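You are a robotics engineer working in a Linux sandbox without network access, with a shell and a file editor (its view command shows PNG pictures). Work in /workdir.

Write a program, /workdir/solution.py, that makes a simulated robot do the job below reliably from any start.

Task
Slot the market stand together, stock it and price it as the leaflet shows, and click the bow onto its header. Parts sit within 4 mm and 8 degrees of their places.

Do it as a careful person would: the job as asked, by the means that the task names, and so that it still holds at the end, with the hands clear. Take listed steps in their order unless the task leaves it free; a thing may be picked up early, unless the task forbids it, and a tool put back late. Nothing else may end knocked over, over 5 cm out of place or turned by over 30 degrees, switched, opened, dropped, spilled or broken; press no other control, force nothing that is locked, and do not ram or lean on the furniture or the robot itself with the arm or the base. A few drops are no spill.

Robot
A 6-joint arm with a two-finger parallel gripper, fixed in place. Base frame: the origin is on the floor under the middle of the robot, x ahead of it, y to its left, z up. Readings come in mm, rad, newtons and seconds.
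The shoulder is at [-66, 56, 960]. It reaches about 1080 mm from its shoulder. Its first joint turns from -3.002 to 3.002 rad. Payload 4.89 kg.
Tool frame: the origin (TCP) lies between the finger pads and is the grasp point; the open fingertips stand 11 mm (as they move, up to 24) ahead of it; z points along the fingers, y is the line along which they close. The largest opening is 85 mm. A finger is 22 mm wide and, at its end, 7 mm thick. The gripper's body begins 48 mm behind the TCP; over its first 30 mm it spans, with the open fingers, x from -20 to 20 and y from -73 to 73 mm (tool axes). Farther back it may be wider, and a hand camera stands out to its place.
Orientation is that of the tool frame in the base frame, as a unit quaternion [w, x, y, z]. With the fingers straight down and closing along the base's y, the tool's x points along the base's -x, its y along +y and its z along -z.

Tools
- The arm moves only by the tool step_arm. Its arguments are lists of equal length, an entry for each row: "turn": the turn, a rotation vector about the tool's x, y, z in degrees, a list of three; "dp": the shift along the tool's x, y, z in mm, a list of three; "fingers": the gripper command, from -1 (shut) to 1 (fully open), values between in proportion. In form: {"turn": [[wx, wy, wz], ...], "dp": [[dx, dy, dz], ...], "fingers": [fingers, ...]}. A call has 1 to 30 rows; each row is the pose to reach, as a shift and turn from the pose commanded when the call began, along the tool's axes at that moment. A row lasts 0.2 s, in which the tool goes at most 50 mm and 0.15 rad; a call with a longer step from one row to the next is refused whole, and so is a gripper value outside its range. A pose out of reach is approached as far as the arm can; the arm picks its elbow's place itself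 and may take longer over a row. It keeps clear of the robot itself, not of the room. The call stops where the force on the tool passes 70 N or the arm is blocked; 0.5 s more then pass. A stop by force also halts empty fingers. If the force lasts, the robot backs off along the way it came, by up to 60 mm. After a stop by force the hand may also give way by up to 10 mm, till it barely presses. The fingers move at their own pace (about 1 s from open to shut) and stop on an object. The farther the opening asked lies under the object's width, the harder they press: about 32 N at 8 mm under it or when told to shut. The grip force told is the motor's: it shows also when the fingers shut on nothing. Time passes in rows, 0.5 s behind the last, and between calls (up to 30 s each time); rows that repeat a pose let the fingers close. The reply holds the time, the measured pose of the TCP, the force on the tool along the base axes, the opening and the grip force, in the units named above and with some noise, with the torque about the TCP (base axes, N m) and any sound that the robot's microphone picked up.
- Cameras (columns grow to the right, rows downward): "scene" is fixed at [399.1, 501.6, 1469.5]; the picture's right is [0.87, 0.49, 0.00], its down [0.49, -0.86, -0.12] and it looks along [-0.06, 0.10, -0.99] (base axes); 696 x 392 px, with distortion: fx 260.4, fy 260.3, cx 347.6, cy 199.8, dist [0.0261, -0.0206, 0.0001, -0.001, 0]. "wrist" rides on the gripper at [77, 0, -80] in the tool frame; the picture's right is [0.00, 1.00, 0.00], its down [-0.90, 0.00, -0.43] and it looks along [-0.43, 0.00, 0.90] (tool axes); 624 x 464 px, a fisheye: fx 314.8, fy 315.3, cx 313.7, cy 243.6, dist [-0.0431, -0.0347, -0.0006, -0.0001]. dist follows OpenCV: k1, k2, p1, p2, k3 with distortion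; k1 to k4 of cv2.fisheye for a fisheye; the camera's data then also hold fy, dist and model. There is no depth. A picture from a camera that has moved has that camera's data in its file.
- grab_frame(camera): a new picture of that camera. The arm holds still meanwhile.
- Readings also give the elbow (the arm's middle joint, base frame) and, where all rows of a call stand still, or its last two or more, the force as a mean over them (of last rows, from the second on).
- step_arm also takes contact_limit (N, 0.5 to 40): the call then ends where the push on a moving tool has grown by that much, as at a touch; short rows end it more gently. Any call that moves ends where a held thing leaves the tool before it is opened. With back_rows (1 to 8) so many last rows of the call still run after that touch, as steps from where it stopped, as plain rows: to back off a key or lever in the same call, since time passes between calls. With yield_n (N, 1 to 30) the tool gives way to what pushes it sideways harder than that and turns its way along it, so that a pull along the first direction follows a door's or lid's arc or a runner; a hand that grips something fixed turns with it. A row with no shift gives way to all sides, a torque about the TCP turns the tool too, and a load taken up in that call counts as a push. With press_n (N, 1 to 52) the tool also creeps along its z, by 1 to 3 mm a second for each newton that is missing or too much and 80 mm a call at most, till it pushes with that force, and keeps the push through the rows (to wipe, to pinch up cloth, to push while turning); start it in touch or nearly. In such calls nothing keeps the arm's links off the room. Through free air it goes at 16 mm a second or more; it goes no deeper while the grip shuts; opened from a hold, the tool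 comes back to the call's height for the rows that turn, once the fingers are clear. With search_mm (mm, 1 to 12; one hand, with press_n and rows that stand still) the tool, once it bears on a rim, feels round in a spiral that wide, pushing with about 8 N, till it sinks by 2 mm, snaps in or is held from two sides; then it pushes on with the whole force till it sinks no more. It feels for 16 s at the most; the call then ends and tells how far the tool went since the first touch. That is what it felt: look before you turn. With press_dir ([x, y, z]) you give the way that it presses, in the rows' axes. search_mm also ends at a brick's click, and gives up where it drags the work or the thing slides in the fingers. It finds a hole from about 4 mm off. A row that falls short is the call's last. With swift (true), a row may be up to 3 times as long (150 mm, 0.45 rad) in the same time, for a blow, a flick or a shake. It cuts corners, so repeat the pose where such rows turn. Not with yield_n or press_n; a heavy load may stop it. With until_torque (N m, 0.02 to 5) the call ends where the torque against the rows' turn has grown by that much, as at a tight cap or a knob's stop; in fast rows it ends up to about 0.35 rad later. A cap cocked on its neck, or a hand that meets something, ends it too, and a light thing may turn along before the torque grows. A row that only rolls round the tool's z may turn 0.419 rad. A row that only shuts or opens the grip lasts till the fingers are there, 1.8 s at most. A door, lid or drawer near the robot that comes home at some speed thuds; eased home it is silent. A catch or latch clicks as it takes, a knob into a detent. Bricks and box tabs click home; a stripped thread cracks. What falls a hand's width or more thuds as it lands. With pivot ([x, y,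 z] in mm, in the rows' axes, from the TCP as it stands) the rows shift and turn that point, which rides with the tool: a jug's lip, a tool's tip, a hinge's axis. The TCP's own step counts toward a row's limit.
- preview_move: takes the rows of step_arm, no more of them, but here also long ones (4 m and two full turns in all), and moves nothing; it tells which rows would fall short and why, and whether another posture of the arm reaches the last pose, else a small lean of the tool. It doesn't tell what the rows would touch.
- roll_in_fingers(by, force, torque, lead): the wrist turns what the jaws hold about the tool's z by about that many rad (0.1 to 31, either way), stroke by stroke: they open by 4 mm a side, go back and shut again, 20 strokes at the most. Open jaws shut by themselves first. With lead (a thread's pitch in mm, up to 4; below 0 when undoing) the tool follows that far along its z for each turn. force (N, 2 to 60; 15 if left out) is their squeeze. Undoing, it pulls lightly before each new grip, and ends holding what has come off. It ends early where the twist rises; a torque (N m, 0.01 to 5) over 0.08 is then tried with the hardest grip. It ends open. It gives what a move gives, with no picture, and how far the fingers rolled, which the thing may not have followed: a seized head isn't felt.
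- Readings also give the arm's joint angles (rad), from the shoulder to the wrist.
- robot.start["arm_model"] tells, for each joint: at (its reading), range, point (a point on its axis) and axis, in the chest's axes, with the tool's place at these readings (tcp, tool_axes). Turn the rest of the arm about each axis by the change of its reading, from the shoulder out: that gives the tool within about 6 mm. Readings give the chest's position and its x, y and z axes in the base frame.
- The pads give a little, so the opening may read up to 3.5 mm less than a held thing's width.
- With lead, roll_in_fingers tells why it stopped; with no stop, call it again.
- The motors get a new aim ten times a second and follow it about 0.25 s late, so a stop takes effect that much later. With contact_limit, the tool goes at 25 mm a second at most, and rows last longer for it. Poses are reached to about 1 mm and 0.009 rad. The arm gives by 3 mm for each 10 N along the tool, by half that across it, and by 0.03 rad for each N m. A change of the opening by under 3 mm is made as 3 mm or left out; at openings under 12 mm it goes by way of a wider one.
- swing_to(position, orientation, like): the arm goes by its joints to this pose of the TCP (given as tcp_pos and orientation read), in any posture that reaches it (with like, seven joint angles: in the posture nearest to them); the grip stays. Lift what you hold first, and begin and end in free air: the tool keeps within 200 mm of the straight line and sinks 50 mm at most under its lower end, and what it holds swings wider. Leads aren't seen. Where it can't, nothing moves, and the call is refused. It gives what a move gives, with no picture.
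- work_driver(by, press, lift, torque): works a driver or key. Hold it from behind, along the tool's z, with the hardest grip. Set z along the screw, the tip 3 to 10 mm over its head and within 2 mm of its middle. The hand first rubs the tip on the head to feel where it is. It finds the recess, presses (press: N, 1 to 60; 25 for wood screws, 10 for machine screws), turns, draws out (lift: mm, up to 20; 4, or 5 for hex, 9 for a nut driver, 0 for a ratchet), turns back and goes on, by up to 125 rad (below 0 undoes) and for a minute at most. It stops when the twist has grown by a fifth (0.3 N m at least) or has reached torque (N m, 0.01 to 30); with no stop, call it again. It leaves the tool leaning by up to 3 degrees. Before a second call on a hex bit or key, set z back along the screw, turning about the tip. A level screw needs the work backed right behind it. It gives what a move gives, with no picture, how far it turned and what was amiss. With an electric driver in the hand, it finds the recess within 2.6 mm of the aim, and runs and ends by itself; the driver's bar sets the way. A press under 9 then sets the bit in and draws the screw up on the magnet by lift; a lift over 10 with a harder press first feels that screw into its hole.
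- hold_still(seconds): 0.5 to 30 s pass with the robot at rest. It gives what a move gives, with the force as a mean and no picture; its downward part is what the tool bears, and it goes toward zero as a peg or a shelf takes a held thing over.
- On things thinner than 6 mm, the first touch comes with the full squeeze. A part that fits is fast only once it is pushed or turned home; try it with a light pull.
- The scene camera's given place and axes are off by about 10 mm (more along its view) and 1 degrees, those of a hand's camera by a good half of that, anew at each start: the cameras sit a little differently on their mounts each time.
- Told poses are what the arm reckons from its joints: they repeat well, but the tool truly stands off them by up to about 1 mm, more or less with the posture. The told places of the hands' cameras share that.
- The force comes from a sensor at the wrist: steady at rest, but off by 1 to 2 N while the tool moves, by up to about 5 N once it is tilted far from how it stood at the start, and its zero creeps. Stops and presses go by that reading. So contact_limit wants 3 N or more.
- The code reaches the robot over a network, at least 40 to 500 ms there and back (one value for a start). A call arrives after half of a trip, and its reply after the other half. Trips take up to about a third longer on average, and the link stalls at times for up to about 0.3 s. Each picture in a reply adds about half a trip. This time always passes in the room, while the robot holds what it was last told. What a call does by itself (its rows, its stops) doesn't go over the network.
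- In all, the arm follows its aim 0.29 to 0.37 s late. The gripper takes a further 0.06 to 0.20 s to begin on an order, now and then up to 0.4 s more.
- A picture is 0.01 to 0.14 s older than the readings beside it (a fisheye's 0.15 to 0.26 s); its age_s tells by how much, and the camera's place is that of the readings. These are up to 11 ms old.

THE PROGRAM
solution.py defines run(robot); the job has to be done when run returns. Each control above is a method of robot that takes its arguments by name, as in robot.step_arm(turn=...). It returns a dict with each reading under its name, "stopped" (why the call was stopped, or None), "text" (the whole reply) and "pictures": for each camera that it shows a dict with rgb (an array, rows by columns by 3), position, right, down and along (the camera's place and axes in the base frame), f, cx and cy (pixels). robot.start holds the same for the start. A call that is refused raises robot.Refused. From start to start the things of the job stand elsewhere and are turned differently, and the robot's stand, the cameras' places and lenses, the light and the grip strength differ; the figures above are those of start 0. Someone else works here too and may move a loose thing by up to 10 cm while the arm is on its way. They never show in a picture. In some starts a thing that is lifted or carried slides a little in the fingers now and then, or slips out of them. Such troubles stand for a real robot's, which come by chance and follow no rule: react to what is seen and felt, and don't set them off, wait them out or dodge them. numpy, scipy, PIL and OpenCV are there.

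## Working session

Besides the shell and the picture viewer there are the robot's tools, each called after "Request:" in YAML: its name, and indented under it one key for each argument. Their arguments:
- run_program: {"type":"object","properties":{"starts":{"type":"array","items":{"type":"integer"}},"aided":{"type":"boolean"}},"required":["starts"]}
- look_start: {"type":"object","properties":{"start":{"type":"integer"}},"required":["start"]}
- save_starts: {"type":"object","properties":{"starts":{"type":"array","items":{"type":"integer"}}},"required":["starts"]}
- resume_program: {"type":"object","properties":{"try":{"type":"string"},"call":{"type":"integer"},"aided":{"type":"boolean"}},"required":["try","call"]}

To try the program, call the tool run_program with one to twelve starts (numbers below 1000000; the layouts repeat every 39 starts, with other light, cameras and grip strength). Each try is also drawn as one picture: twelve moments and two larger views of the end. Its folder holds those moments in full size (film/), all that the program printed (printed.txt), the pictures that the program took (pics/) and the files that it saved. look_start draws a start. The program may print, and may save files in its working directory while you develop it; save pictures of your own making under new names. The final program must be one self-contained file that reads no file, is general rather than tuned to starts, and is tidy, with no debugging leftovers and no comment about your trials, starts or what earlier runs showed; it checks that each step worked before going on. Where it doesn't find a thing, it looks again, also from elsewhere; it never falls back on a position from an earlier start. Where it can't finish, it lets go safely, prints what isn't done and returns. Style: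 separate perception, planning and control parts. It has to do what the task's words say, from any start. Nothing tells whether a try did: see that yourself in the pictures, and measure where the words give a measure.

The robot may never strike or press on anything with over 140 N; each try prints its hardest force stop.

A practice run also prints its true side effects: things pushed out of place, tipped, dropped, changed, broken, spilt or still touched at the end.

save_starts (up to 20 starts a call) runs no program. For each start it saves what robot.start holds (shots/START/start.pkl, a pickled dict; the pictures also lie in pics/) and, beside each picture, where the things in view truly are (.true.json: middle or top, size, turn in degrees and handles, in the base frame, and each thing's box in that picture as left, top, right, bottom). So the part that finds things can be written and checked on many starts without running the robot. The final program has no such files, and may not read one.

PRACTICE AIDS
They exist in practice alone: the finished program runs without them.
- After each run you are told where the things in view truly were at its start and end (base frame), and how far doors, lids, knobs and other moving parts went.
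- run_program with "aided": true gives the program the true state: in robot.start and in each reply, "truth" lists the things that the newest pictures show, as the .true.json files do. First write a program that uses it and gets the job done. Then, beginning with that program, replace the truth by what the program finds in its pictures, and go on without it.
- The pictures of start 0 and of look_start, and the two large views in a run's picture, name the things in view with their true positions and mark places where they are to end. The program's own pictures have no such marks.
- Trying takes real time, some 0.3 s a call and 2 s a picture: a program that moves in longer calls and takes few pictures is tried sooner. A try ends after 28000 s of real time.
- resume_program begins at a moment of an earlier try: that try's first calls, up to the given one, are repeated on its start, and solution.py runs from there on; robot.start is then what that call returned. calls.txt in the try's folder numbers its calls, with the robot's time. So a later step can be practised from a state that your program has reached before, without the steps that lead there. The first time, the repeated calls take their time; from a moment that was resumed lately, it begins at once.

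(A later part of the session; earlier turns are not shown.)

Request:
run_program:
  starts: [200031,200071,200111,200151,200191,200232,200277,200317,200358,200398,200440,200482]

```text
start 200031: the program ran to its end; ended at 1461 s after 933 calls; force stops 0; side effects: none; picture: runs/062_start200031/film.png
truly, at the start (base frame, mm): plywood stand base middle [505.0, 628.0, 769.0], turned -48.0 degrees; stepped side middle [628.0, 498.0, 884.0], turned -45.0 degrees; stepped side middle [654.0, 473.0, 884.0], turned -45.0 degrees; pink header board middle [839.0, 529.0, 799.0], turned -45.0 degrees; teal name strip middle [819.0, 508.0, 781.0], turned -45.0 degrees; white stand shelf middle [224.0, 782.0, 783.0], turned -45.0 degrees; pink bath fizzer middle [703.0, 361.0, 790.0], turned -45.0 degrees; blue bath fizzer middle [747.0, 317.0, 790.0], turned -45.0 degrees; yellow bath fizzer middle [659.0, 405.0, 790.0], turned -45.0 degrees; yellow price card middle [656.0, 329.0, 792.0], turned -45.0 degrees; white stand shelf middle [285.0, 841.0, 783.0], turned -45.0 degrees; green votive candle middle [793.0, 364.0, 793.0], turned -45.0 degrees; orange votive candle middle [706.0, 451.0, 793.0], turned -45.0 degrees; purple votive candle middle [749.0, 408.0, 793.0], turned -45.0 degrees; green price card middle [697.0, 288.0, 792.0], turned -45.0 degrees; white stand shelf middle [345.0, 901.0, 783.0], turned -45.0 degrees
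truly, at the end (base frame, mm): plywood stand base middle [478.0, 604.0, 769.0], turned -48.0 degrees; stepped side middle [553.0, 520.0, 883.0], turned -48.0 degrees; stepped side middle [402.0, 686.0, 883.0], turned -48.0 degrees; pink header board middle [555.0, 673.0, 992.0], turned -48.0 degrees; teal name strip middle [401.0, 534.0, 794.0], turned -48.0 degrees; white stand shelf middle [430.0, 560.0, 815.0], turned -48.0 degrees; pink bath fizzer middle [377.0, 618.0, 835.0], turned 13.0 degrees; blue bath fizzer middle [412.0, 578.0, 835.0], turned 16.0 degrees; yellow bath fizzer middle [448.0, 540.0, 835.0], turned 16.0 degrees; yellow price card middle [477.0, 496.0, 836.0], turned -48.0 degrees; white stand shelf middle [476.0, 602.0, 850.0], turned -48.0 degrees; green votive candle middle [424.0, 659.0, 872.0], turned -47.0 degrees; orange votive candle middle [458.0, 621.0, 872.0], turned -48.0 degrees; purple votive candle middle [494.0, 581.0, 872.0], turned -50.0 degrees; green price card middle [522.0, 538.0, 871.0], turned -48.0 degrees; white stand shelf middle [522.0, 643.0, 885.0], turned -48.0 degrees

start 200071: the program ran to its end; ended at 1439 s after 990 calls; force stops 0; side effects: none; picture: runs/062_start200071/film.png
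truly, at the start (base frame, mm): plywood stand base middle [325.0, 595.0, 769.0], turned -44.0 degrees; stepped side middle [451.0, 463.0, 884.0], turned -45.0 degrees; stepped side middle [477.0, 437.0, 884.0], turned -45.0 degrees; pink header board middle [663.0, 493.0, 799.0], turned -45.0 degrees; teal name strip middle [642.0, 472.0, 781.0], turned -45.0 degrees; white stand shelf middle [26.0, 774.0, 783.0], turned -44.0 degrees; pink bath fizzer middle [526.0, 325.0, 790.0], turned -45.0 degrees; blue bath fizzer middle [570.0, 281.0, 790.0], turned -45.0 degrees; yellow bath fizzer middle [482.0, 369.0, 790.0], turned -45.0 degrees; yellow price card middle [480.0, 293.0, 792.0], turned -45.0 degrees; white stand shelf middle [85.0, 835.0, 783.0], turned -44.0 degrees; green votive candle middle [621.0, 315.0, 793.0], turned 144.0 degrees; orange votive candle middle [529.0, 416.0, 793.0], turned -45.0 degrees; purple votive candle middle [572.0, 383.0, 793.0], turned 46.0 degrees; green price card middle [520.0, 253.0, 792.0], turned -45.0 degrees; white stand shelf middle [145.0, 896.0, 783.0], turned -44.0 degrees
truly, at the end (base frame, mm): plywood stand base middle [325.0, 595.0, 769.0], turned -45.0 degrees; stepped side middle [404.0, 516.0, 883.0], turned -45.0 degrees; stepped side middle [245.0, 673.0, 883.0], turned -44.0 degrees; pink header board middle [397.0, 668.0, 992.0], turned -45.0 degrees; teal name strip middle [252.0, 520.0, 794.0], turned -45.0 degrees; white stand shelf middle [281.0, 549.0, 815.0], turned -45.0 degrees; pink bath fizzer middle [226.0, 604.0, 835.0], turned 16.0 degrees; blue bath fizzer middle [263.0, 567.0, 835.0], turned 15.0 degrees; yellow bath fizzer middle [300.0, 530.0, 835.0], turned 16.0 degrees; yellow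 price card middle [330.0, 488.0, 836.0], turned -45.0 degrees; white stand shelf middle [323.0, 593.0, 850.0], turned -45.0 degrees; green votive candle middle [266.0, 647.0, 872.0], turned 145.0 degrees; orange votive candle middle [304.0, 611.0, 872.0], turned -44.0 degrees; purple votive candle middle [343.0, 574.0, 872.0], turned 45.0 degrees; green price card middle [373.0, 533.0, 871.0], turned -45.0 degrees; white stand shelf middle [367.0, 636.0, 885.0], turned -45.0 degrees

start 200111: the program ran to its end; ended at 82 s after 48 calls; force stops 0; side effects: none; picture: runs/062_start200111/film.png
truly, at the start (base frame, mm): plywood stand base middle [315.0, 663.0, 769.0], turned -39.0 degrees; stepped side middle [455.0, 516.0, 884.0], turned -39.0 degrees; stepped side middle [483.0, 493.0, 884.0], turned -39.0 degrees; pink header board middle [662.0, 567.0, 799.0], turned -39.0 degrees; teal name strip middle [643.0, 544.0, 781.0], turned -39.0 degrees; white stand shelf middle [52.0, 822.0, 783.0], turned -45.0 degrees; pink bath fizzer middle [543.0, 387.0, 790.0], turned -39.0 degrees; blue bath fizzer middle [590.0, 347.0, 790.0], turned -39.0 degrees; yellow bath fizzer middle [495.0, 426.0, 790.0], turned -39.0 degrees; yellow price card middle [500.0, 350.0, 792.0], turned -39.0 degrees; white stand shelf middle [112.0, 882.0, 783.0], turned -45.0 degrees; green votive candle middle [632.0, 398.0, 793.0], turned -39.0 degrees; orange votive candle middle [536.0, 477.0, 793.0], turned -39.0 degrees; purple votive candle middle [584.0, 438.0, 793.0], turned -39.0 degrees; green price card middle [544.0, 314.0, 792.0], turned -39.0 degrees; white stand shelf middle [172.0, 943.0, 783.0], turned -45.0 degrees
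truly, at the end (base frame, mm): plywood stand base middle [315.0, 663.0, 769.0], turned -39.0 degrees; stepped side middle [455.0, 516.0, 884.0], turned -39.0 degrees; stepped side middle [483.0, 493.0, 884.0], turned -39.0 degrees; pink header board middle [662.0, 567.0, 799.0], turned -39.0 degrees; teal name strip middle [643.0, 544.0, 781.0], turned -39.0 degrees; white stand shelf middle [52.0, 822.0, 783.0], turned -45.0 degrees; pink bath fizzer middle [543.0, 387.0, 790.0], turned -39.0 degrees; blue bath fizzer middle [590.0, 347.0, 790.0], turned -39.0 degrees; yellow bath fizzer middle [495.0, 426.0, 790.0], turned -39.0 degrees; yellow price card middle [500.0, 350.0, 792.0], turned -39.0 degrees; white stand shelf middle [112.0, 882.0, 783.0], turned -45.0 degrees; green votive candle middle [632.0, 398.0, 793.0], turned -39.0 degrees; orange votive candle middle [536.0, 477.0, 793.0], turned -39.0 degrees; purple votive candle middle [584.0, 438.0, 793.0], turned -39.0 degrees; green price card middle [544.0, 314.0, 792.0], turned -39.0 degrees; white stand shelf middle [172.0, 943.0, 783.0], turned -45.0 degrees
Not done: the whole stand, as out of reach.

start 200151: the program ran to its end; ended at 1727 s after 1224 calls; force stops 0; side effects: none; picture: runs/062_start200151/film.png
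truly, at the start (base frame, mm): plywood stand base middle [444.0, 542.0, 769.0], turned -40.0 degrees; stepped side middle [559.0, 401.0, 884.0], turned -44.0 degrees; stepped side middle [585.0, 376.0, 884.0], turned -44.0 degrees; pink header board middle [770.0, 434.0, 799.0], turned -44.0 degrees; teal name strip middle [750.0, 413.0, 781.0], turned -44.0 degrees; white stand shelf middle [158.0, 708.0, 783.0], turned -49.0 degrees; pink bath fizzer middle [636.0, 265.0, 790.0], turned -44.0 degrees; blue bath fizzer middle [680.0, 221.0, 790.0], turned -44.0 degrees; yellow bath fizzer middle [591.0, 308.0, 790.0], turned -44.0 degrees; yellow price card middle [590.0, 232.0, 792.0], turned -44.0 degrees; white stand shelf middle [188.0, 789.0, 783.0], turned -48.0 degrees; green votive candle middle [726.0, 269.0, 793.0], turned -44.0 degrees; orange votive candle middle [637.0, 355.0, 793.0], turned -44.0 degrees; purple votive candle middle [682.0, 312.0, 793.0], turned -44.0 degrees; green price card middle [630.0, 192.0, 792.0], turned -44.0 degrees; white stand shelf middle [250.0, 846.0, 783.0], turned -48.0 degrees
truly, at the end (base frame, mm): plywood stand base middle [444.0, 542.0, 769.0], turned -40.0 degrees; stepped side middle [530.0, 470.0, 883.0], turned -39.0 degrees; stepped side middle [357.0, 612.0, 883.0], turned -39.0 degrees; pink header board middle [510.0, 621.0, 992.0], turned -39.0 degrees; teal name strip middle [378.0, 461.0, 794.0], turned -39.0 degrees; white stand shelf middle [403.0, 492.0, 815.0], turned -39.0 degrees; pink bath fizzer middle [343.0, 542.0, 835.0], turned 21.0 degrees; blue bath fizzer middle [383.0, 509.0, 835.0], turned 21.0 degrees; yellow bath fizzer middle [424.0, 475.0, 835.0], turned 21.0 degrees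; yellow price card middle [459.0, 436.0, 836.0], turned -39.0 degrees; white stand shelf middle [442.0, 540.0, 850.0], turned -39.0 degrees; green votive candle middle [382.0, 589.0, 872.0], turned -39.0 degrees; orange votive candle middle [422.0, 556.0, 872.0], turned -37.0 degrees; purple votive candle middle [463.0, 524.0, 872.0], turned -36.0 degrees; green price card middle [497.0, 484.0, 871.0], turned -39.0 degrees; white stand shelf middle [482.0, 588.0, 885.0], turned -39.0 degrees

start 200191: the program ran to its end; ended at 1386 s after 1056 calls; force stops 0; side effects: none; picture: runs/062_start200191/film.png
truly, at the start (base frame, mm): plywood stand base middle [272.0, 629.0, 769.0], turned -46.0 degrees; stepped side middle [416.0, 498.0, 884.0], turned -45.0 degrees; stepped side middle [441.0, 473.0, 884.0], turned -45.0 degrees; pink header board middle [627.0, 528.0, 799.0], turned -45.0 degrees; teal name strip middle [606.0, 508.0, 781.0], turned -45.0 degrees; white stand shelf middle [1.0, 790.0, 783.0], turned -43.0 degrees; pink bath fizzer middle [491.0, 361.0, 790.0], turned -45.0 degrees; blue bath fizzer middle [534.0, 317.0, 790.0], turned -45.0 degrees; yellow bath fizzer middle [447.0, 405.0, 790.0], turned -45.0 degrees; yellow price card middle [444.0, 329.0, 792.0], turned -45.0 degrees; white stand shelf middle [60.0, 851.0, 783.0], turned -43.0 degrees; green votive candle middle [581.0, 364.0, 793.0], turned -45.0 degrees; orange votive candle middle [493.0, 451.0, 793.0], turned -45.0 degrees; purple votive candle middle [537.0, 408.0, 793.0], turned -45.0 degrees; green price card middle [485.0, 288.0, 792.0], turned -45.0 degrees; white stand shelf middle [118.0, 913.0, 783.0], turned -43.0 degrees
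truly, at the end (base frame, mm): plywood stand base middle [272.0, 629.0, 769.0], turned -46.0 degrees; stepped side middle [350.0, 549.0, 883.0], turned -46.0 degrees; stepped side middle [194.0, 709.0, 883.0], turned -46.0 degrees; pink header board middle [346.0, 701.0, 992.0], turned -46.0 degrees; teal name strip middle [198.0, 556.0, 794.0], turned -46.0 degrees; white stand shelf middle [227.0, 584.0, 815.0], turned -46.0 degrees; pink bath fizzer middle [172.0, 639.0, 835.0], turned 14.0 degrees; blue bath fizzer middle [210.0, 603.0, 835.0], turned 40.0 degrees; yellow bath fizzer middle [246.0, 566.0, 835.0], turned 7.0 degrees; yellow price card middle [276.0, 524.0, 836.0], turned -46.0 degrees; white stand shelf middle [271.0, 628.0, 850.0], turned -45.0 degrees; green votive candle middle [216.0, 682.0, 872.0], turned -44.0 degrees; orange votive candle middle [252.0, 646.0, 872.0], turned -46.0 degrees; purple votive candle middle [290.0, 609.0, 872.0], turned -47.0 degrees; green price card middle [321.0, 567.0, 871.0], turned -45.0 degrees; white stand shelf middle [315.0, 671.0, 885.0], turned -45.0 degrees

start 200232: the program ran to its end; ended at 1119 s after 863 calls; force stops 0; side effects: none; picture: runs/062_start200232/film.png
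truly, at the start (base frame, mm): plywood stand base middle [332.0, 672.0, 769.0], turned -45.0 degrees; stepped side middle [467.0, 530.0, 884.0], turned -47.0 degrees; stepped side middle [491.0, 503.0, 884.0], turned -47.0 degrees; pink header board middle [679.0, 552.0, 799.0], turned -47.0 degrees; teal name strip middle [658.0, 532.0, 781.0], turned -47.0 degrees; white stand shelf middle [18.0, 842.0, 783.0], turned -48.0 degrees; pink bath fizzer middle [536.0, 389.0, 790.0], turned -47.0 degrees; blue bath fizzer middle [579.0, 344.0, 790.0], turned -47.0 degrees; yellow bath fizzer middle [494.0, 435.0, 790.0], turned -47.0 degrees; yellow price card middle [489.0, 359.0, 792.0], turned -47.0 degrees; white stand shelf middle [82.0, 899.0, 783.0], turned -48.0 degrees; green votive candle middle [627.0, 389.0, 793.0], turned -47.0 degrees; orange votive candle middle [543.0, 480.0, 793.0], turned -47.0 degrees; purple votive candle middle [585.0, 434.0, 793.0], turned -47.0 degrees; green price card middle [528.0, 317.0, 792.0], turned -47.0 degrees; white stand shelf middle [145.0, 955.0, 783.0], turned -48.0 degrees
truly, at the end (base frame, mm): plywood stand base middle [332.0, 672.0, 769.0], turned -45.0 degrees; stepped side middle [412.0, 593.0, 883.0], turned -45.0 degrees; stepped side middle [252.0, 750.0, 883.0], turned -45.0 degrees; pink header board middle [406.0, 745.0, 992.0], turned -45.0 degrees; teal name strip middle [258.0, 598.0, 794.0], turned -45.0 degrees; white stand shelf middle [287.0, 627.0, 815.0], turned -45.0 degrees; pink bath fizzer middle [232.0, 682.0, 835.0], turned 15.0 degrees; blue bath fizzer middle [269.0, 644.0, 835.0], turned -74.0 degrees; yellow bath fizzer middle [307.0, 609.0, 835.0], turned -15.0 degrees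; yellow price card middle [338.0, 567.0, 836.0], turned -45.0 degrees; white stand shelf middle [331.0, 670.0, 850.0], turned -45.0 degrees; green votive candle middle [275.0, 723.0, 872.0], turned -44.0 degrees; orange votive candle middle [312.0, 688.0, 872.0], turned -45.0 degrees; purple votive candle middle [349.0, 651.0, 872.0], turned -44.0 degrees; green price card middle [381.0, 609.0, 871.0], turned -45.0 degrees; white stand shelf middle [375.0, 714.0, 885.0], turned -45.0 degrees

start 200277: the program ran to its end; ended at 1408 s after 1007 calls; force stops 0; side effects: none; picture: runs/062_start200277/film.png
truly, at the start (base frame, mm): plywood stand base middle [368.0, 636.0, 769.0], turned -45.0 degrees; stepped side middle [490.0, 480.0, 884.0], turned -41.0 degrees; stepped side middle [517.0, 456.0, 884.0], turned -41.0 degrees; pink header board middle [698.0, 524.0, 799.0], turned -41.0 degrees; teal name strip middle [679.0, 502.0, 781.0], turned -41.0 degrees; white stand shelf middle [87.0, 787.0, 783.0], turned -45.0 degrees; pink bath fizzer middle [573.0, 348.0, 790.0], turned -41.0 degrees; blue bath fizzer middle [620.0, 307.0, 790.0], turned -41.0 degrees; yellow bath fizzer middle [527.0, 389.0, 790.0], turned -41.0 degrees; yellow price card middle [529.0, 313.0, 792.0], turned -41.0 degrees; white stand shelf middle [147.0, 847.0, 783.0], turned -45.0 degrees; green votive candle middle [663.0, 357.0, 793.0], turned -41.0 degrees; orange votive candle middle [570.0, 438.0, 793.0], turned -41.0 degrees; purple votive candle middle [617.0, 398.0, 793.0], turned -41.0 degrees; green price card middle [572.0, 275.0, 792.0], turned -41.0 degrees; white stand shelf middle [207.0, 907.0, 783.0], turned -45.0 degrees
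truly, at the end (base frame, mm): plywood stand base middle [368.0, 636.0, 769.0], turned -45.0 degrees; stepped side middle [287.0, 715.0, 883.0], turned -45.0 degrees; stepped side middle [446.0, 556.0, 883.0], turned -45.0 degrees; pink header board middle [440.0, 710.0, 992.0], turned -45.0 degrees; teal name strip middle [293.0, 562.0, 794.0], turned -45.0 degrees; white stand shelf middle [322.0, 590.0, 815.0], turned -45.0 degrees; pink bath fizzer middle [266.0, 645.0, 835.0], turned 16.0 degrees; blue bath fizzer middle [302.0, 608.0, 835.0], turned 75.0 degrees; yellow bath fizzer middle [340.0, 571.0, 835.0], turned 15.0 degrees; yellow price card middle [371.0, 529.0, 836.0], turned -45.0 degrees; white stand shelf middle [365.0, 634.0, 850.0], turned -45.0 degrees; green votive candle middle [309.0, 689.0, 872.0], turned -44.0 degrees; orange votive candle middle [346.0, 652.0, 872.0], turned -45.0 degrees; purple votive candle middle [383.0, 616.0, 872.0], turned -45.0 degrees; green price card middle [415.0, 573.0, 871.0], turned -45.0 degrees; white stand shelf middle [409.0, 677.0, 885.0], turned -45.0 degrees

start 200317: the program ran to its end; ended at 1371 s after 980 calls; force stops 0; side effects: none; picture: runs/062_start200317/film.png
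truly, at the start (base frame, mm): plywood stand base middle [402.0, 646.0, 769.0], turned -42.0 degrees; stepped side middle [533.0, 525.0, 884.0], turned -44.0 degrees; stepped side middle [559.0, 501.0, 884.0], turned -44.0 degrees; pink header board middle [744.0, 560.0, 799.0], turned -44.0 degrees; teal name strip middle [724.0, 539.0, 781.0], turned -44.0 degrees; white stand shelf middle [79.0, 848.0, 783.0], turned -48.0 degrees; pink bath fizzer middle [611.0, 390.0, 790.0], turned -44.0 degrees; blue bath fizzer middle [656.0, 347.0, 790.0], turned -44.0 degrees; yellow bath fizzer middle [566.0, 433.0, 790.0], turned -44.0 degrees; yellow price card middle [565.0, 356.0, 792.0], turned -44.0 degrees; white stand shelf middle [142.0, 905.0, 783.0], turned -48.0 degrees; green votive candle middle [702.0, 395.0, 793.0], turned -44.0 degrees; orange votive candle middle [612.0, 480.0, 793.0], turned -44.0 degrees; purple votive candle middle [657.0, 437.0, 793.0], turned -44.0 degrees; green price card middle [607.0, 317.0, 792.0], turned -44.0 degrees; white stand shelf middle [205.0, 962.0, 783.0], turned -48.0 degrees
truly, at the end (base frame, mm): plywood stand base middle [402.0, 646.0, 769.0], turned -42.0 degrees; stepped side middle [485.0, 572.0, 883.0], turned -42.0 degrees; stepped side middle [318.0, 721.0, 883.0], turned -42.0 degrees; pink header board middle [471.0, 724.0, 992.0], turned -42.0 degrees; teal name strip middle [333.0, 569.0, 794.0], turned -42.0 degrees; white stand shelf middle [360.0, 599.0, 815.0], turned -42.0 degrees; pink bath fizzer middle [302.0, 651.0, 835.0], turned 20.0 degrees; blue bath fizzer middle [341.0, 616.0, 835.0], turned -70.0 degrees; yellow bath fizzer middle [380.0, 582.0, 835.0], turned 19.0 degrees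; yellow price card middle [414.0, 541.0, 836.0], turned -42.0 degrees; white stand shelf middle [401.0, 645.0, 850.0], turned -41.0 degrees; green votive candle middle [342.0, 696.0, 872.0], turned -41.0 degrees; orange votive candle middle [382.0, 661.0, 872.0], turned -43.0 degrees; purple votive candle middle [421.0, 627.0, 872.0], turned -42.0 degrees; green price card middle [454.0, 588.0, 871.0], turned -41.0 degrees; white stand shelf middle [443.0, 692.0, 885.0], turned -42.0 degrees

start 200358: the program ran to its end; ended at 1142 s after 866 calls; force stops 0; side effects: none; picture: runs/062_start200358/film.png
truly, at the start (base frame, mm): plywood stand base middle [473.0, 672.0, 769.0], turned -45.0 degrees; stepped side middle [593.0, 534.0, 884.0], turned -45.0 degrees; stepped side middle [618.0, 508.0, 884.0], turned -45.0 degrees; pink header board middle [804.0, 564.0, 799.0], turned -45.0 degrees; teal name strip middle [783.0, 543.0, 781.0], turned -45.0 degrees; white stand shelf middle [182.0, 816.0, 783.0], turned -49.0 degrees; pink bath fizzer middle [667.0, 396.0, 790.0], turned -45.0 degrees; blue bath fizzer middle [711.0, 352.0, 790.0], turned -45.0 degrees; yellow bath fizzer middle [623.0, 440.0, 790.0], turned -45.0 degrees; yellow price card middle [621.0, 364.0, 792.0], turned -45.0 degrees; white stand shelf middle [262.0, 855.0, 783.0], turned -44.0 degrees; green votive candle middle [777.0, 381.0, 793.0], turned 75.0 degrees; orange votive candle middle [670.0, 487.0, 793.0], turned -45.0 degrees; purple votive candle middle [714.0, 443.0, 793.0], turned -45.0 degrees; green price card middle [661.0, 324.0, 792.0], turned -45.0 degrees; white stand shelf middle [309.0, 928.0, 783.0], turned -49.0 degrees
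truly, at the end (base frame, mm): plywood stand base middle [449.0, 647.0, 769.0], turned -45.0 degrees; stepped side middle [527.0, 567.0, 883.0], turned -45.0 degrees; stepped side middle [369.0, 725.0, 883.0], turned -45.0 degrees; pink header board middle [521.0, 720.0, 992.0], turned -45.0 degrees; teal name strip middle [375.0, 573.0, 794.0], turned -45.0 degrees; white stand shelf middle [403.0, 601.0, 815.0], turned -45.0 degrees; pink bath fizzer middle [348.0, 657.0, 835.0], turned 16.0 degrees; blue bath fizzer middle [385.0, 620.0, 835.0], turned 105.0 degrees; yellow bath fizzer middle [421.0, 582.0, 835.0], turned 16.0 degrees; yellow price card middle [452.0, 540.0, 836.0], turned -45.0 degrees; white stand shelf middle [447.0, 644.0, 850.0], turned -45.0 degrees; green votive candle middle [391.0, 699.0, 872.0], turned 73.0 degrees; orange votive candle middle [427.0, 663.0, 872.0], turned -45.0 degrees; purple votive candle middle [465.0, 626.0, 872.0], turned -45.0 degrees; green price card middle [497.0, 583.0, 871.0], turned -45.0 degrees; white stand shelf middle [490.0, 688.0, 885.0], turned -45.0 degrees

start 200398: the program ran to its end; ended at 1139 s after 909 calls; force stops 0; side effects: none; picture: runs/062_start200398/film.png
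truly, at the start (base frame, mm): plywood stand base middle [398.0, 661.0, 769.0], turned -45.0 degrees; stepped side middle [522.0, 534.0, 884.0], turned -45.0 degrees; stepped side middle [548.0, 508.0, 884.0], turned -45.0 degrees; pink header board middle [733.0, 564.0, 799.0], turned -45.0 degrees; teal name strip middle [713.0, 543.0, 781.0], turned -45.0 degrees; white stand shelf middle [133.0, 808.0, 783.0], turned -44.0 degrees; pink bath fizzer middle [597.0, 396.0, 790.0], turned -45.0 degrees; blue bath fizzer middle [641.0, 352.0, 790.0], turned -45.0 degrees; yellow bath fizzer middle [553.0, 440.0, 790.0], turned -45.0 degrees; yellow price card middle [550.0, 364.0, 792.0], turned -45.0 degrees; white stand shelf middle [192.0, 869.0, 783.0], turned -44.0 degrees; green votive candle middle [687.0, 399.0, 793.0], turned -45.0 degrees; orange votive candle middle [600.0, 486.0, 793.0], turned -45.0 degrees; purple votive candle middle [643.0, 443.0, 793.0], turned -45.0 degrees; green price card middle [591.0, 323.0, 792.0], turned -45.0 degrees; white stand shelf middle [251.0, 930.0, 783.0], turned -44.0 degrees
truly, at the end (base frame, mm): plywood stand base middle [398.0, 661.0, 769.0], turned -45.0 degrees; stepped side middle [477.0, 581.0, 883.0], turned -45.0 degrees; stepped side middle [318.0, 739.0, 883.0], turned -45.0 degrees; pink header board middle [472.0, 734.0, 992.0], turned -45.0 degrees; teal name strip middle [324.0, 587.0, 794.0], turned -45.0 degrees; white stand shelf middle [354.0, 616.0, 815.0], turned -45.0 degrees; pink bath fizzer middle [298.0, 670.0, 835.0], turned 16.0 degrees; blue bath fizzer middle [334.0, 634.0, 835.0], turned -133.0 degrees; yellow bath fizzer middle [372.0, 597.0, 835.0], turned 15.0 degrees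; yellow price card middle [404.0, 555.0, 836.0], turned -45.0 degrees; white stand shelf middle [396.0, 659.0, 850.0], turned -45.0 degrees; green votive candle middle [341.0, 713.0, 872.0], turned -43.0 degrees; orange votive candle middle [377.0, 677.0, 872.0], turned -48.0 degrees; purple votive candle middle [415.0, 640.0, 872.0], turned -46.0 degrees; green price card middle [445.0, 596.0, 871.0], turned -45.0 degrees; white stand shelf middle [440.0, 702.0, 885.0], turned -45.0 degrees
Not done: green card, as there is no free way.

start 200440: the program ran to its end; ended at 1271 s after 877 calls; force stops 0; side effects: none; picture: runs/062_start200440/film.png
truly, at the start (base frame, mm): plywood stand base middle [468.0, 652.0, 769.0], turned -47.0 degrees; stepped side middle [606.0, 527.0, 884.0], turned -48.0 degrees; stepped side middle [630.0, 500.0, 884.0], turned -48.0 degrees; pink header board middle [818.0, 545.0, 799.0], turned -48.0 degrees; teal name strip middle [796.0, 526.0, 781.0], turned -48.0 degrees; white stand shelf middle [175.0, 822.0, 783.0], turned -46.0 degrees; pink bath fizzer middle [673.0, 385.0, 790.0], turned -48.0 degrees; blue bath fizzer middle [714.0, 339.0, 790.0], turned -48.0 degrees; yellow bath fizzer middle [631.0, 431.0, 790.0], turned -48.0 degrees; yellow price card middle [625.0, 356.0, 792.0], turned -48.0 degrees; white stand shelf middle [236.0, 881.0, 783.0], turned -46.0 degrees; green votive candle middle [780.0, 379.0, 793.0], turned 130.0 degrees; orange votive candle middle [680.0, 476.0, 793.0], turned -48.0 degrees; purple votive candle middle [722.0, 429.0, 793.0], turned -48.0 degrees; green price card middle [663.0, 313.0, 792.0], turned -48.0 degrees; white stand shelf middle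 [298.0, 940.0, 783.0], turned -46.0 degrees
truly, at the end (base frame, mm): plywood stand base middle [457.0, 642.0, 769.0], turned -47.0 degrees; stepped side middle [533.0, 559.0, 883.0], turned -47.0 degrees; stepped side middle [379.0, 722.0, 883.0], turned -47.0 degrees; pink header board middle [532.0, 712.0, 992.0], turned -47.0 degrees; teal name strip middle [381.0, 569.0, 794.0], turned -47.0 degrees; white stand shelf middle [409.0, 597.0, 815.0], turned -47.0 degrees; pink bath fizzer middle [355.0, 654.0, 835.0], turned 14.0 degrees; blue bath fizzer middle [391.0, 616.0, 835.0], turned 103.0 degrees; yellow bath fizzer middle [428.0, 578.0, 835.0], turned 13.0 degrees; yellow price card middle [458.0, 534.0, 836.0], turned -47.0 degrees; white stand shelf middle [455.0, 640.0, 850.0], turned -46.0 degrees; green votive candle middle [400.0, 696.0, 872.0], turned 132.0 degrees; orange votive candle middle [436.0, 658.0, 872.0], turned -48.0 degrees; purple votive candle middle [472.0, 621.0, 872.0], turned -47.0 degrees; green price card middle [504.0, 577.0, 871.0], turned -47.0 degrees; white stand shelf middle [501.0, 682.0, 885.0], turned -47.0 degrees

start 200482: the program ran to its end; ended at 1431 s after 914 calls; force stops 0; side effects: none; picture: runs/062_start200482/film.png
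truly, at the start (base frame, mm): plywood stand base middle [286.0, 640.0, 769.0], turned -44.0 degrees; stepped side middle [416.0, 498.0, 884.0], turned -45.0 degrees; stepped side middle [442.0, 473.0, 884.0], turned -45.0 degrees; pink header board middle [627.0, 528.0, 799.0], turned -45.0 degrees; teal name strip middle [607.0, 508.0, 781.0], turned -45.0 degrees; white stand shelf middle [-21.0, 816.0, 783.0], turned 126.0 degrees; pink bath fizzer middle [491.0, 361.0, 790.0], turned -45.0 degrees; blue bath fizzer middle [535.0, 317.0, 790.0], turned -45.0 degrees; yellow bath fizzer middle [447.0, 404.0, 790.0], turned -45.0 degrees; yellow price card middle [444.0, 328.0, 792.0], turned -45.0 degrees; white stand shelf middle [65.0, 845.0, 783.0], turned -48.0 degrees; green votive candle middle [581.0, 363.0, 793.0], turned -45.0 degrees; orange votive candle middle [494.0, 451.0, 793.0], turned -45.0 degrees; purple votive candle middle [537.0, 407.0, 793.0], turned -45.0 degrees; green price card middle [485.0, 288.0, 792.0], turned -45.0 degrees; white stand shelf middle [128.0, 903.0, 783.0], turned -48.0 degrees
truly, at the end (base frame, mm): plywood stand base middle [286.0, 640.0, 769.0], turned -44.0 degrees; stepped side middle [366.0, 562.0, 883.0], turned -44.0 degrees; stepped side middle [205.0, 718.0, 883.0], turned -44.0 degrees; pink header board middle [358.0, 715.0, 992.0], turned -44.0 degrees; teal name strip middle [213.0, 564.0, 794.0], turned -44.0 degrees; white stand shelf middle [284.0, 639.0, 850.0], turned -44.0 degrees; pink bath fizzer middle [186.0, 650.0, 835.0], turned 17.0 degrees; blue bath fizzer middle [223.0, 614.0, 835.0], turned -134.0 degrees; yellow bath fizzer middle [261.0, 577.0, 835.0], turned -14.0 degrees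; yellow price card middle [292.0, 536.0, 836.0], turned -44.0 degrees; white stand shelf middle [242.0, 595.0, 815.0], turned -44.0 degrees; green votive candle middle [228.0, 693.0, 872.0], turned -44.0 degrees; orange votive candle middle [266.0, 656.0, 872.0], turned -45.0 degrees; purple votive candle middle [303.0, 620.0, 872.0], turned -44.0 degrees; green price card middle [334.0, 578.0, 871.0], turned -44.0 degrees; white stand shelf middle [327.0, 683.0, 885.0], turned -44.0 degrees
```

```bash
cd /workdir; ls runs/062_start200111 runs/062_start200111/pics | head -50; cat runs/062_start200111/calls.txt; cat runs/062_start200111/printed.txt; cat src/p5.py
```

```text
runs/062_start200111:
calls.txt
film
film.png
pics
printed.txt
solution.py

runs/062_start200111/pics:
000_scene.json
000_scene.png
000_wrist.json
000_wrist.png
005_wrist.json
005_wrist.png
009_wrist.json
009_wrist.png
012_wrist.json
012_wrist.png
017_wrist.json
017_wrist.png
022_wrist.json
022_wrist.png
027_wrist.json
027_wrist.png
032_wrist.json
032_wrist.png
037_wrist.json
037_wrist.png
042_wrist.json
042_wrist.png
047_wrist.json
047_wrist.png
052_wrist.json
052_wrist.png
057_wrist.json
057_wrist.png
1 1.1 s step_arm
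2 6.0 s step_arm
3 7.8 s step_arm
4 8.0 s grab_frame
5 10.4 s step_arm
6 11.4 s step_arm
7 11.5 s grab_frame
8 14.0 s step_arm
9 14.9 s step_arm
10 15.1 s grab_frame
11 17.2 s step_arm
12 19.2 s step_arm
13 20.2 s step_arm
14 20.3 s grab_frame
15 21.5 s step_arm
16 24.2 s step_arm
17 25.2 s step_arm
18 25.4 s grab_frame
19 26.5 s step_arm
20 29.3 s step_arm
21 30.3 s step_arm
22 30.4 s grab_frame
23 31.7 s step_arm
24 36.0 s step_arm
25 37.0 s step_arm
26 37.1 s grab_frame
27 38.3 s step_arm
28 41.6 s step_arm
29 42.6 s step_arm
30 42.8 s grab_frame
31 43.9 s step_arm
32 46.9 s step_arm
33 47.9 s step_arm
34 48.0 s grab_frame
35 49.1 s step_arm
36 54.3 s step_arm
37 55.2 s step_arm
38 55.4 s grab_frame
39 60.8 s step_arm
40 63.8 s step_arm
41 64.7 s step_arm
42 64.8 s grab_frame
43 66.0 s step_arm
44 69.0 s step_arm
45 69.9 s step_arm
46 70.1 s grab_frame
47 81.2 s step_arm
48 82.2 s step_arm
Not done: the whole stand, as out of reach.
# ======================================================================================
# Control
# ======================================================================================


class Setback(Exception):
    """A step went wrong in a way that another try may mend."""


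class Arm:
    """Moves the tool through poses and keeps the latest readings."""

    def __init__(self, robot):
        self.robot, self.snaps, self.leaning = robot, 0, False
        self.read(robot.start)
        self.aim, self.arrivals, self.opening = self.pose, 1, self.width

    def read(self, reply):
        w, x, y, z = reply["orientation"]
        self.pose = pose_of(Rotation.from_quat([x, y, z, w]).as_matrix(), reply["tcp_pos"])
        self.width, self.text = reply["grip_width"], reply["text"]
        self.snaps += "snap" in self.text
        self.force = np.array(reply.get("mean force", reply["wrist_force"]), float)

    def rows(self, poses, **options):
        """One call of step_arm; returns why it was stopped, if it was."""
        fingers = float(np.clip(self.opening / 42.5 - 1, -1, 1))
        try:
            reply = self.robot.step_arm(turn=[rotation_between(self.aim, pose).tolist() for pose in poses],
                                        dp=[(inv(self.aim) @ pose)[:3, 3].tolist() for pose in poses],
                                        fingers=[fingers] * len(poses), **options)
        except self.robot.Refused as refusal:
            raise Setback(f"a move was refused ({refusal})")
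        self.read(reply)
        if reply["stopped"] or "press_n" in options or distance(self.pose, poses[-1]) > 12:
            self.aim, self.arrivals = self.pose, 0
        else:
            self.aim = poses[-1]
        leant, self.leaning = self.leaning, "leant on" in self.text
        return "the arm touched something" if self.leaning and not leant else reply["stopped"]

    def follow(self, poses, stride=45, **options):
        """Goes through the poses in straight lines; returns why it was stopped, if it was."""
        rows, last = [], self.aim
        for pose in poses:
            count = max(1, math.ceil(distance(last, pose) / stride), math.ceil(angle(last, pose) / 8))
            rows += [blend(last, pose, (k + 1) / count) for k in range(count)]
            last = pose
        for start in range(0, len(rows), 30):
            stopped = self.rows(rows[start:start + 30], **options)
            if stopped:
                return stopped
            if "out of reach" in self.text:
                return "out of reach"
        return None

    def settle(self):
        """Comes to rest in free air, where the readings tell which pose is really commanded."""
        self.rows([self.aim])
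        self.arrivals += 1
        self.aim = blend(self.aim, self.pose, max(1 / self.arrivals, 0.15))

    def set_fingers(self, opening):
        self.opening = opening
        self.rows([self.aim])
```

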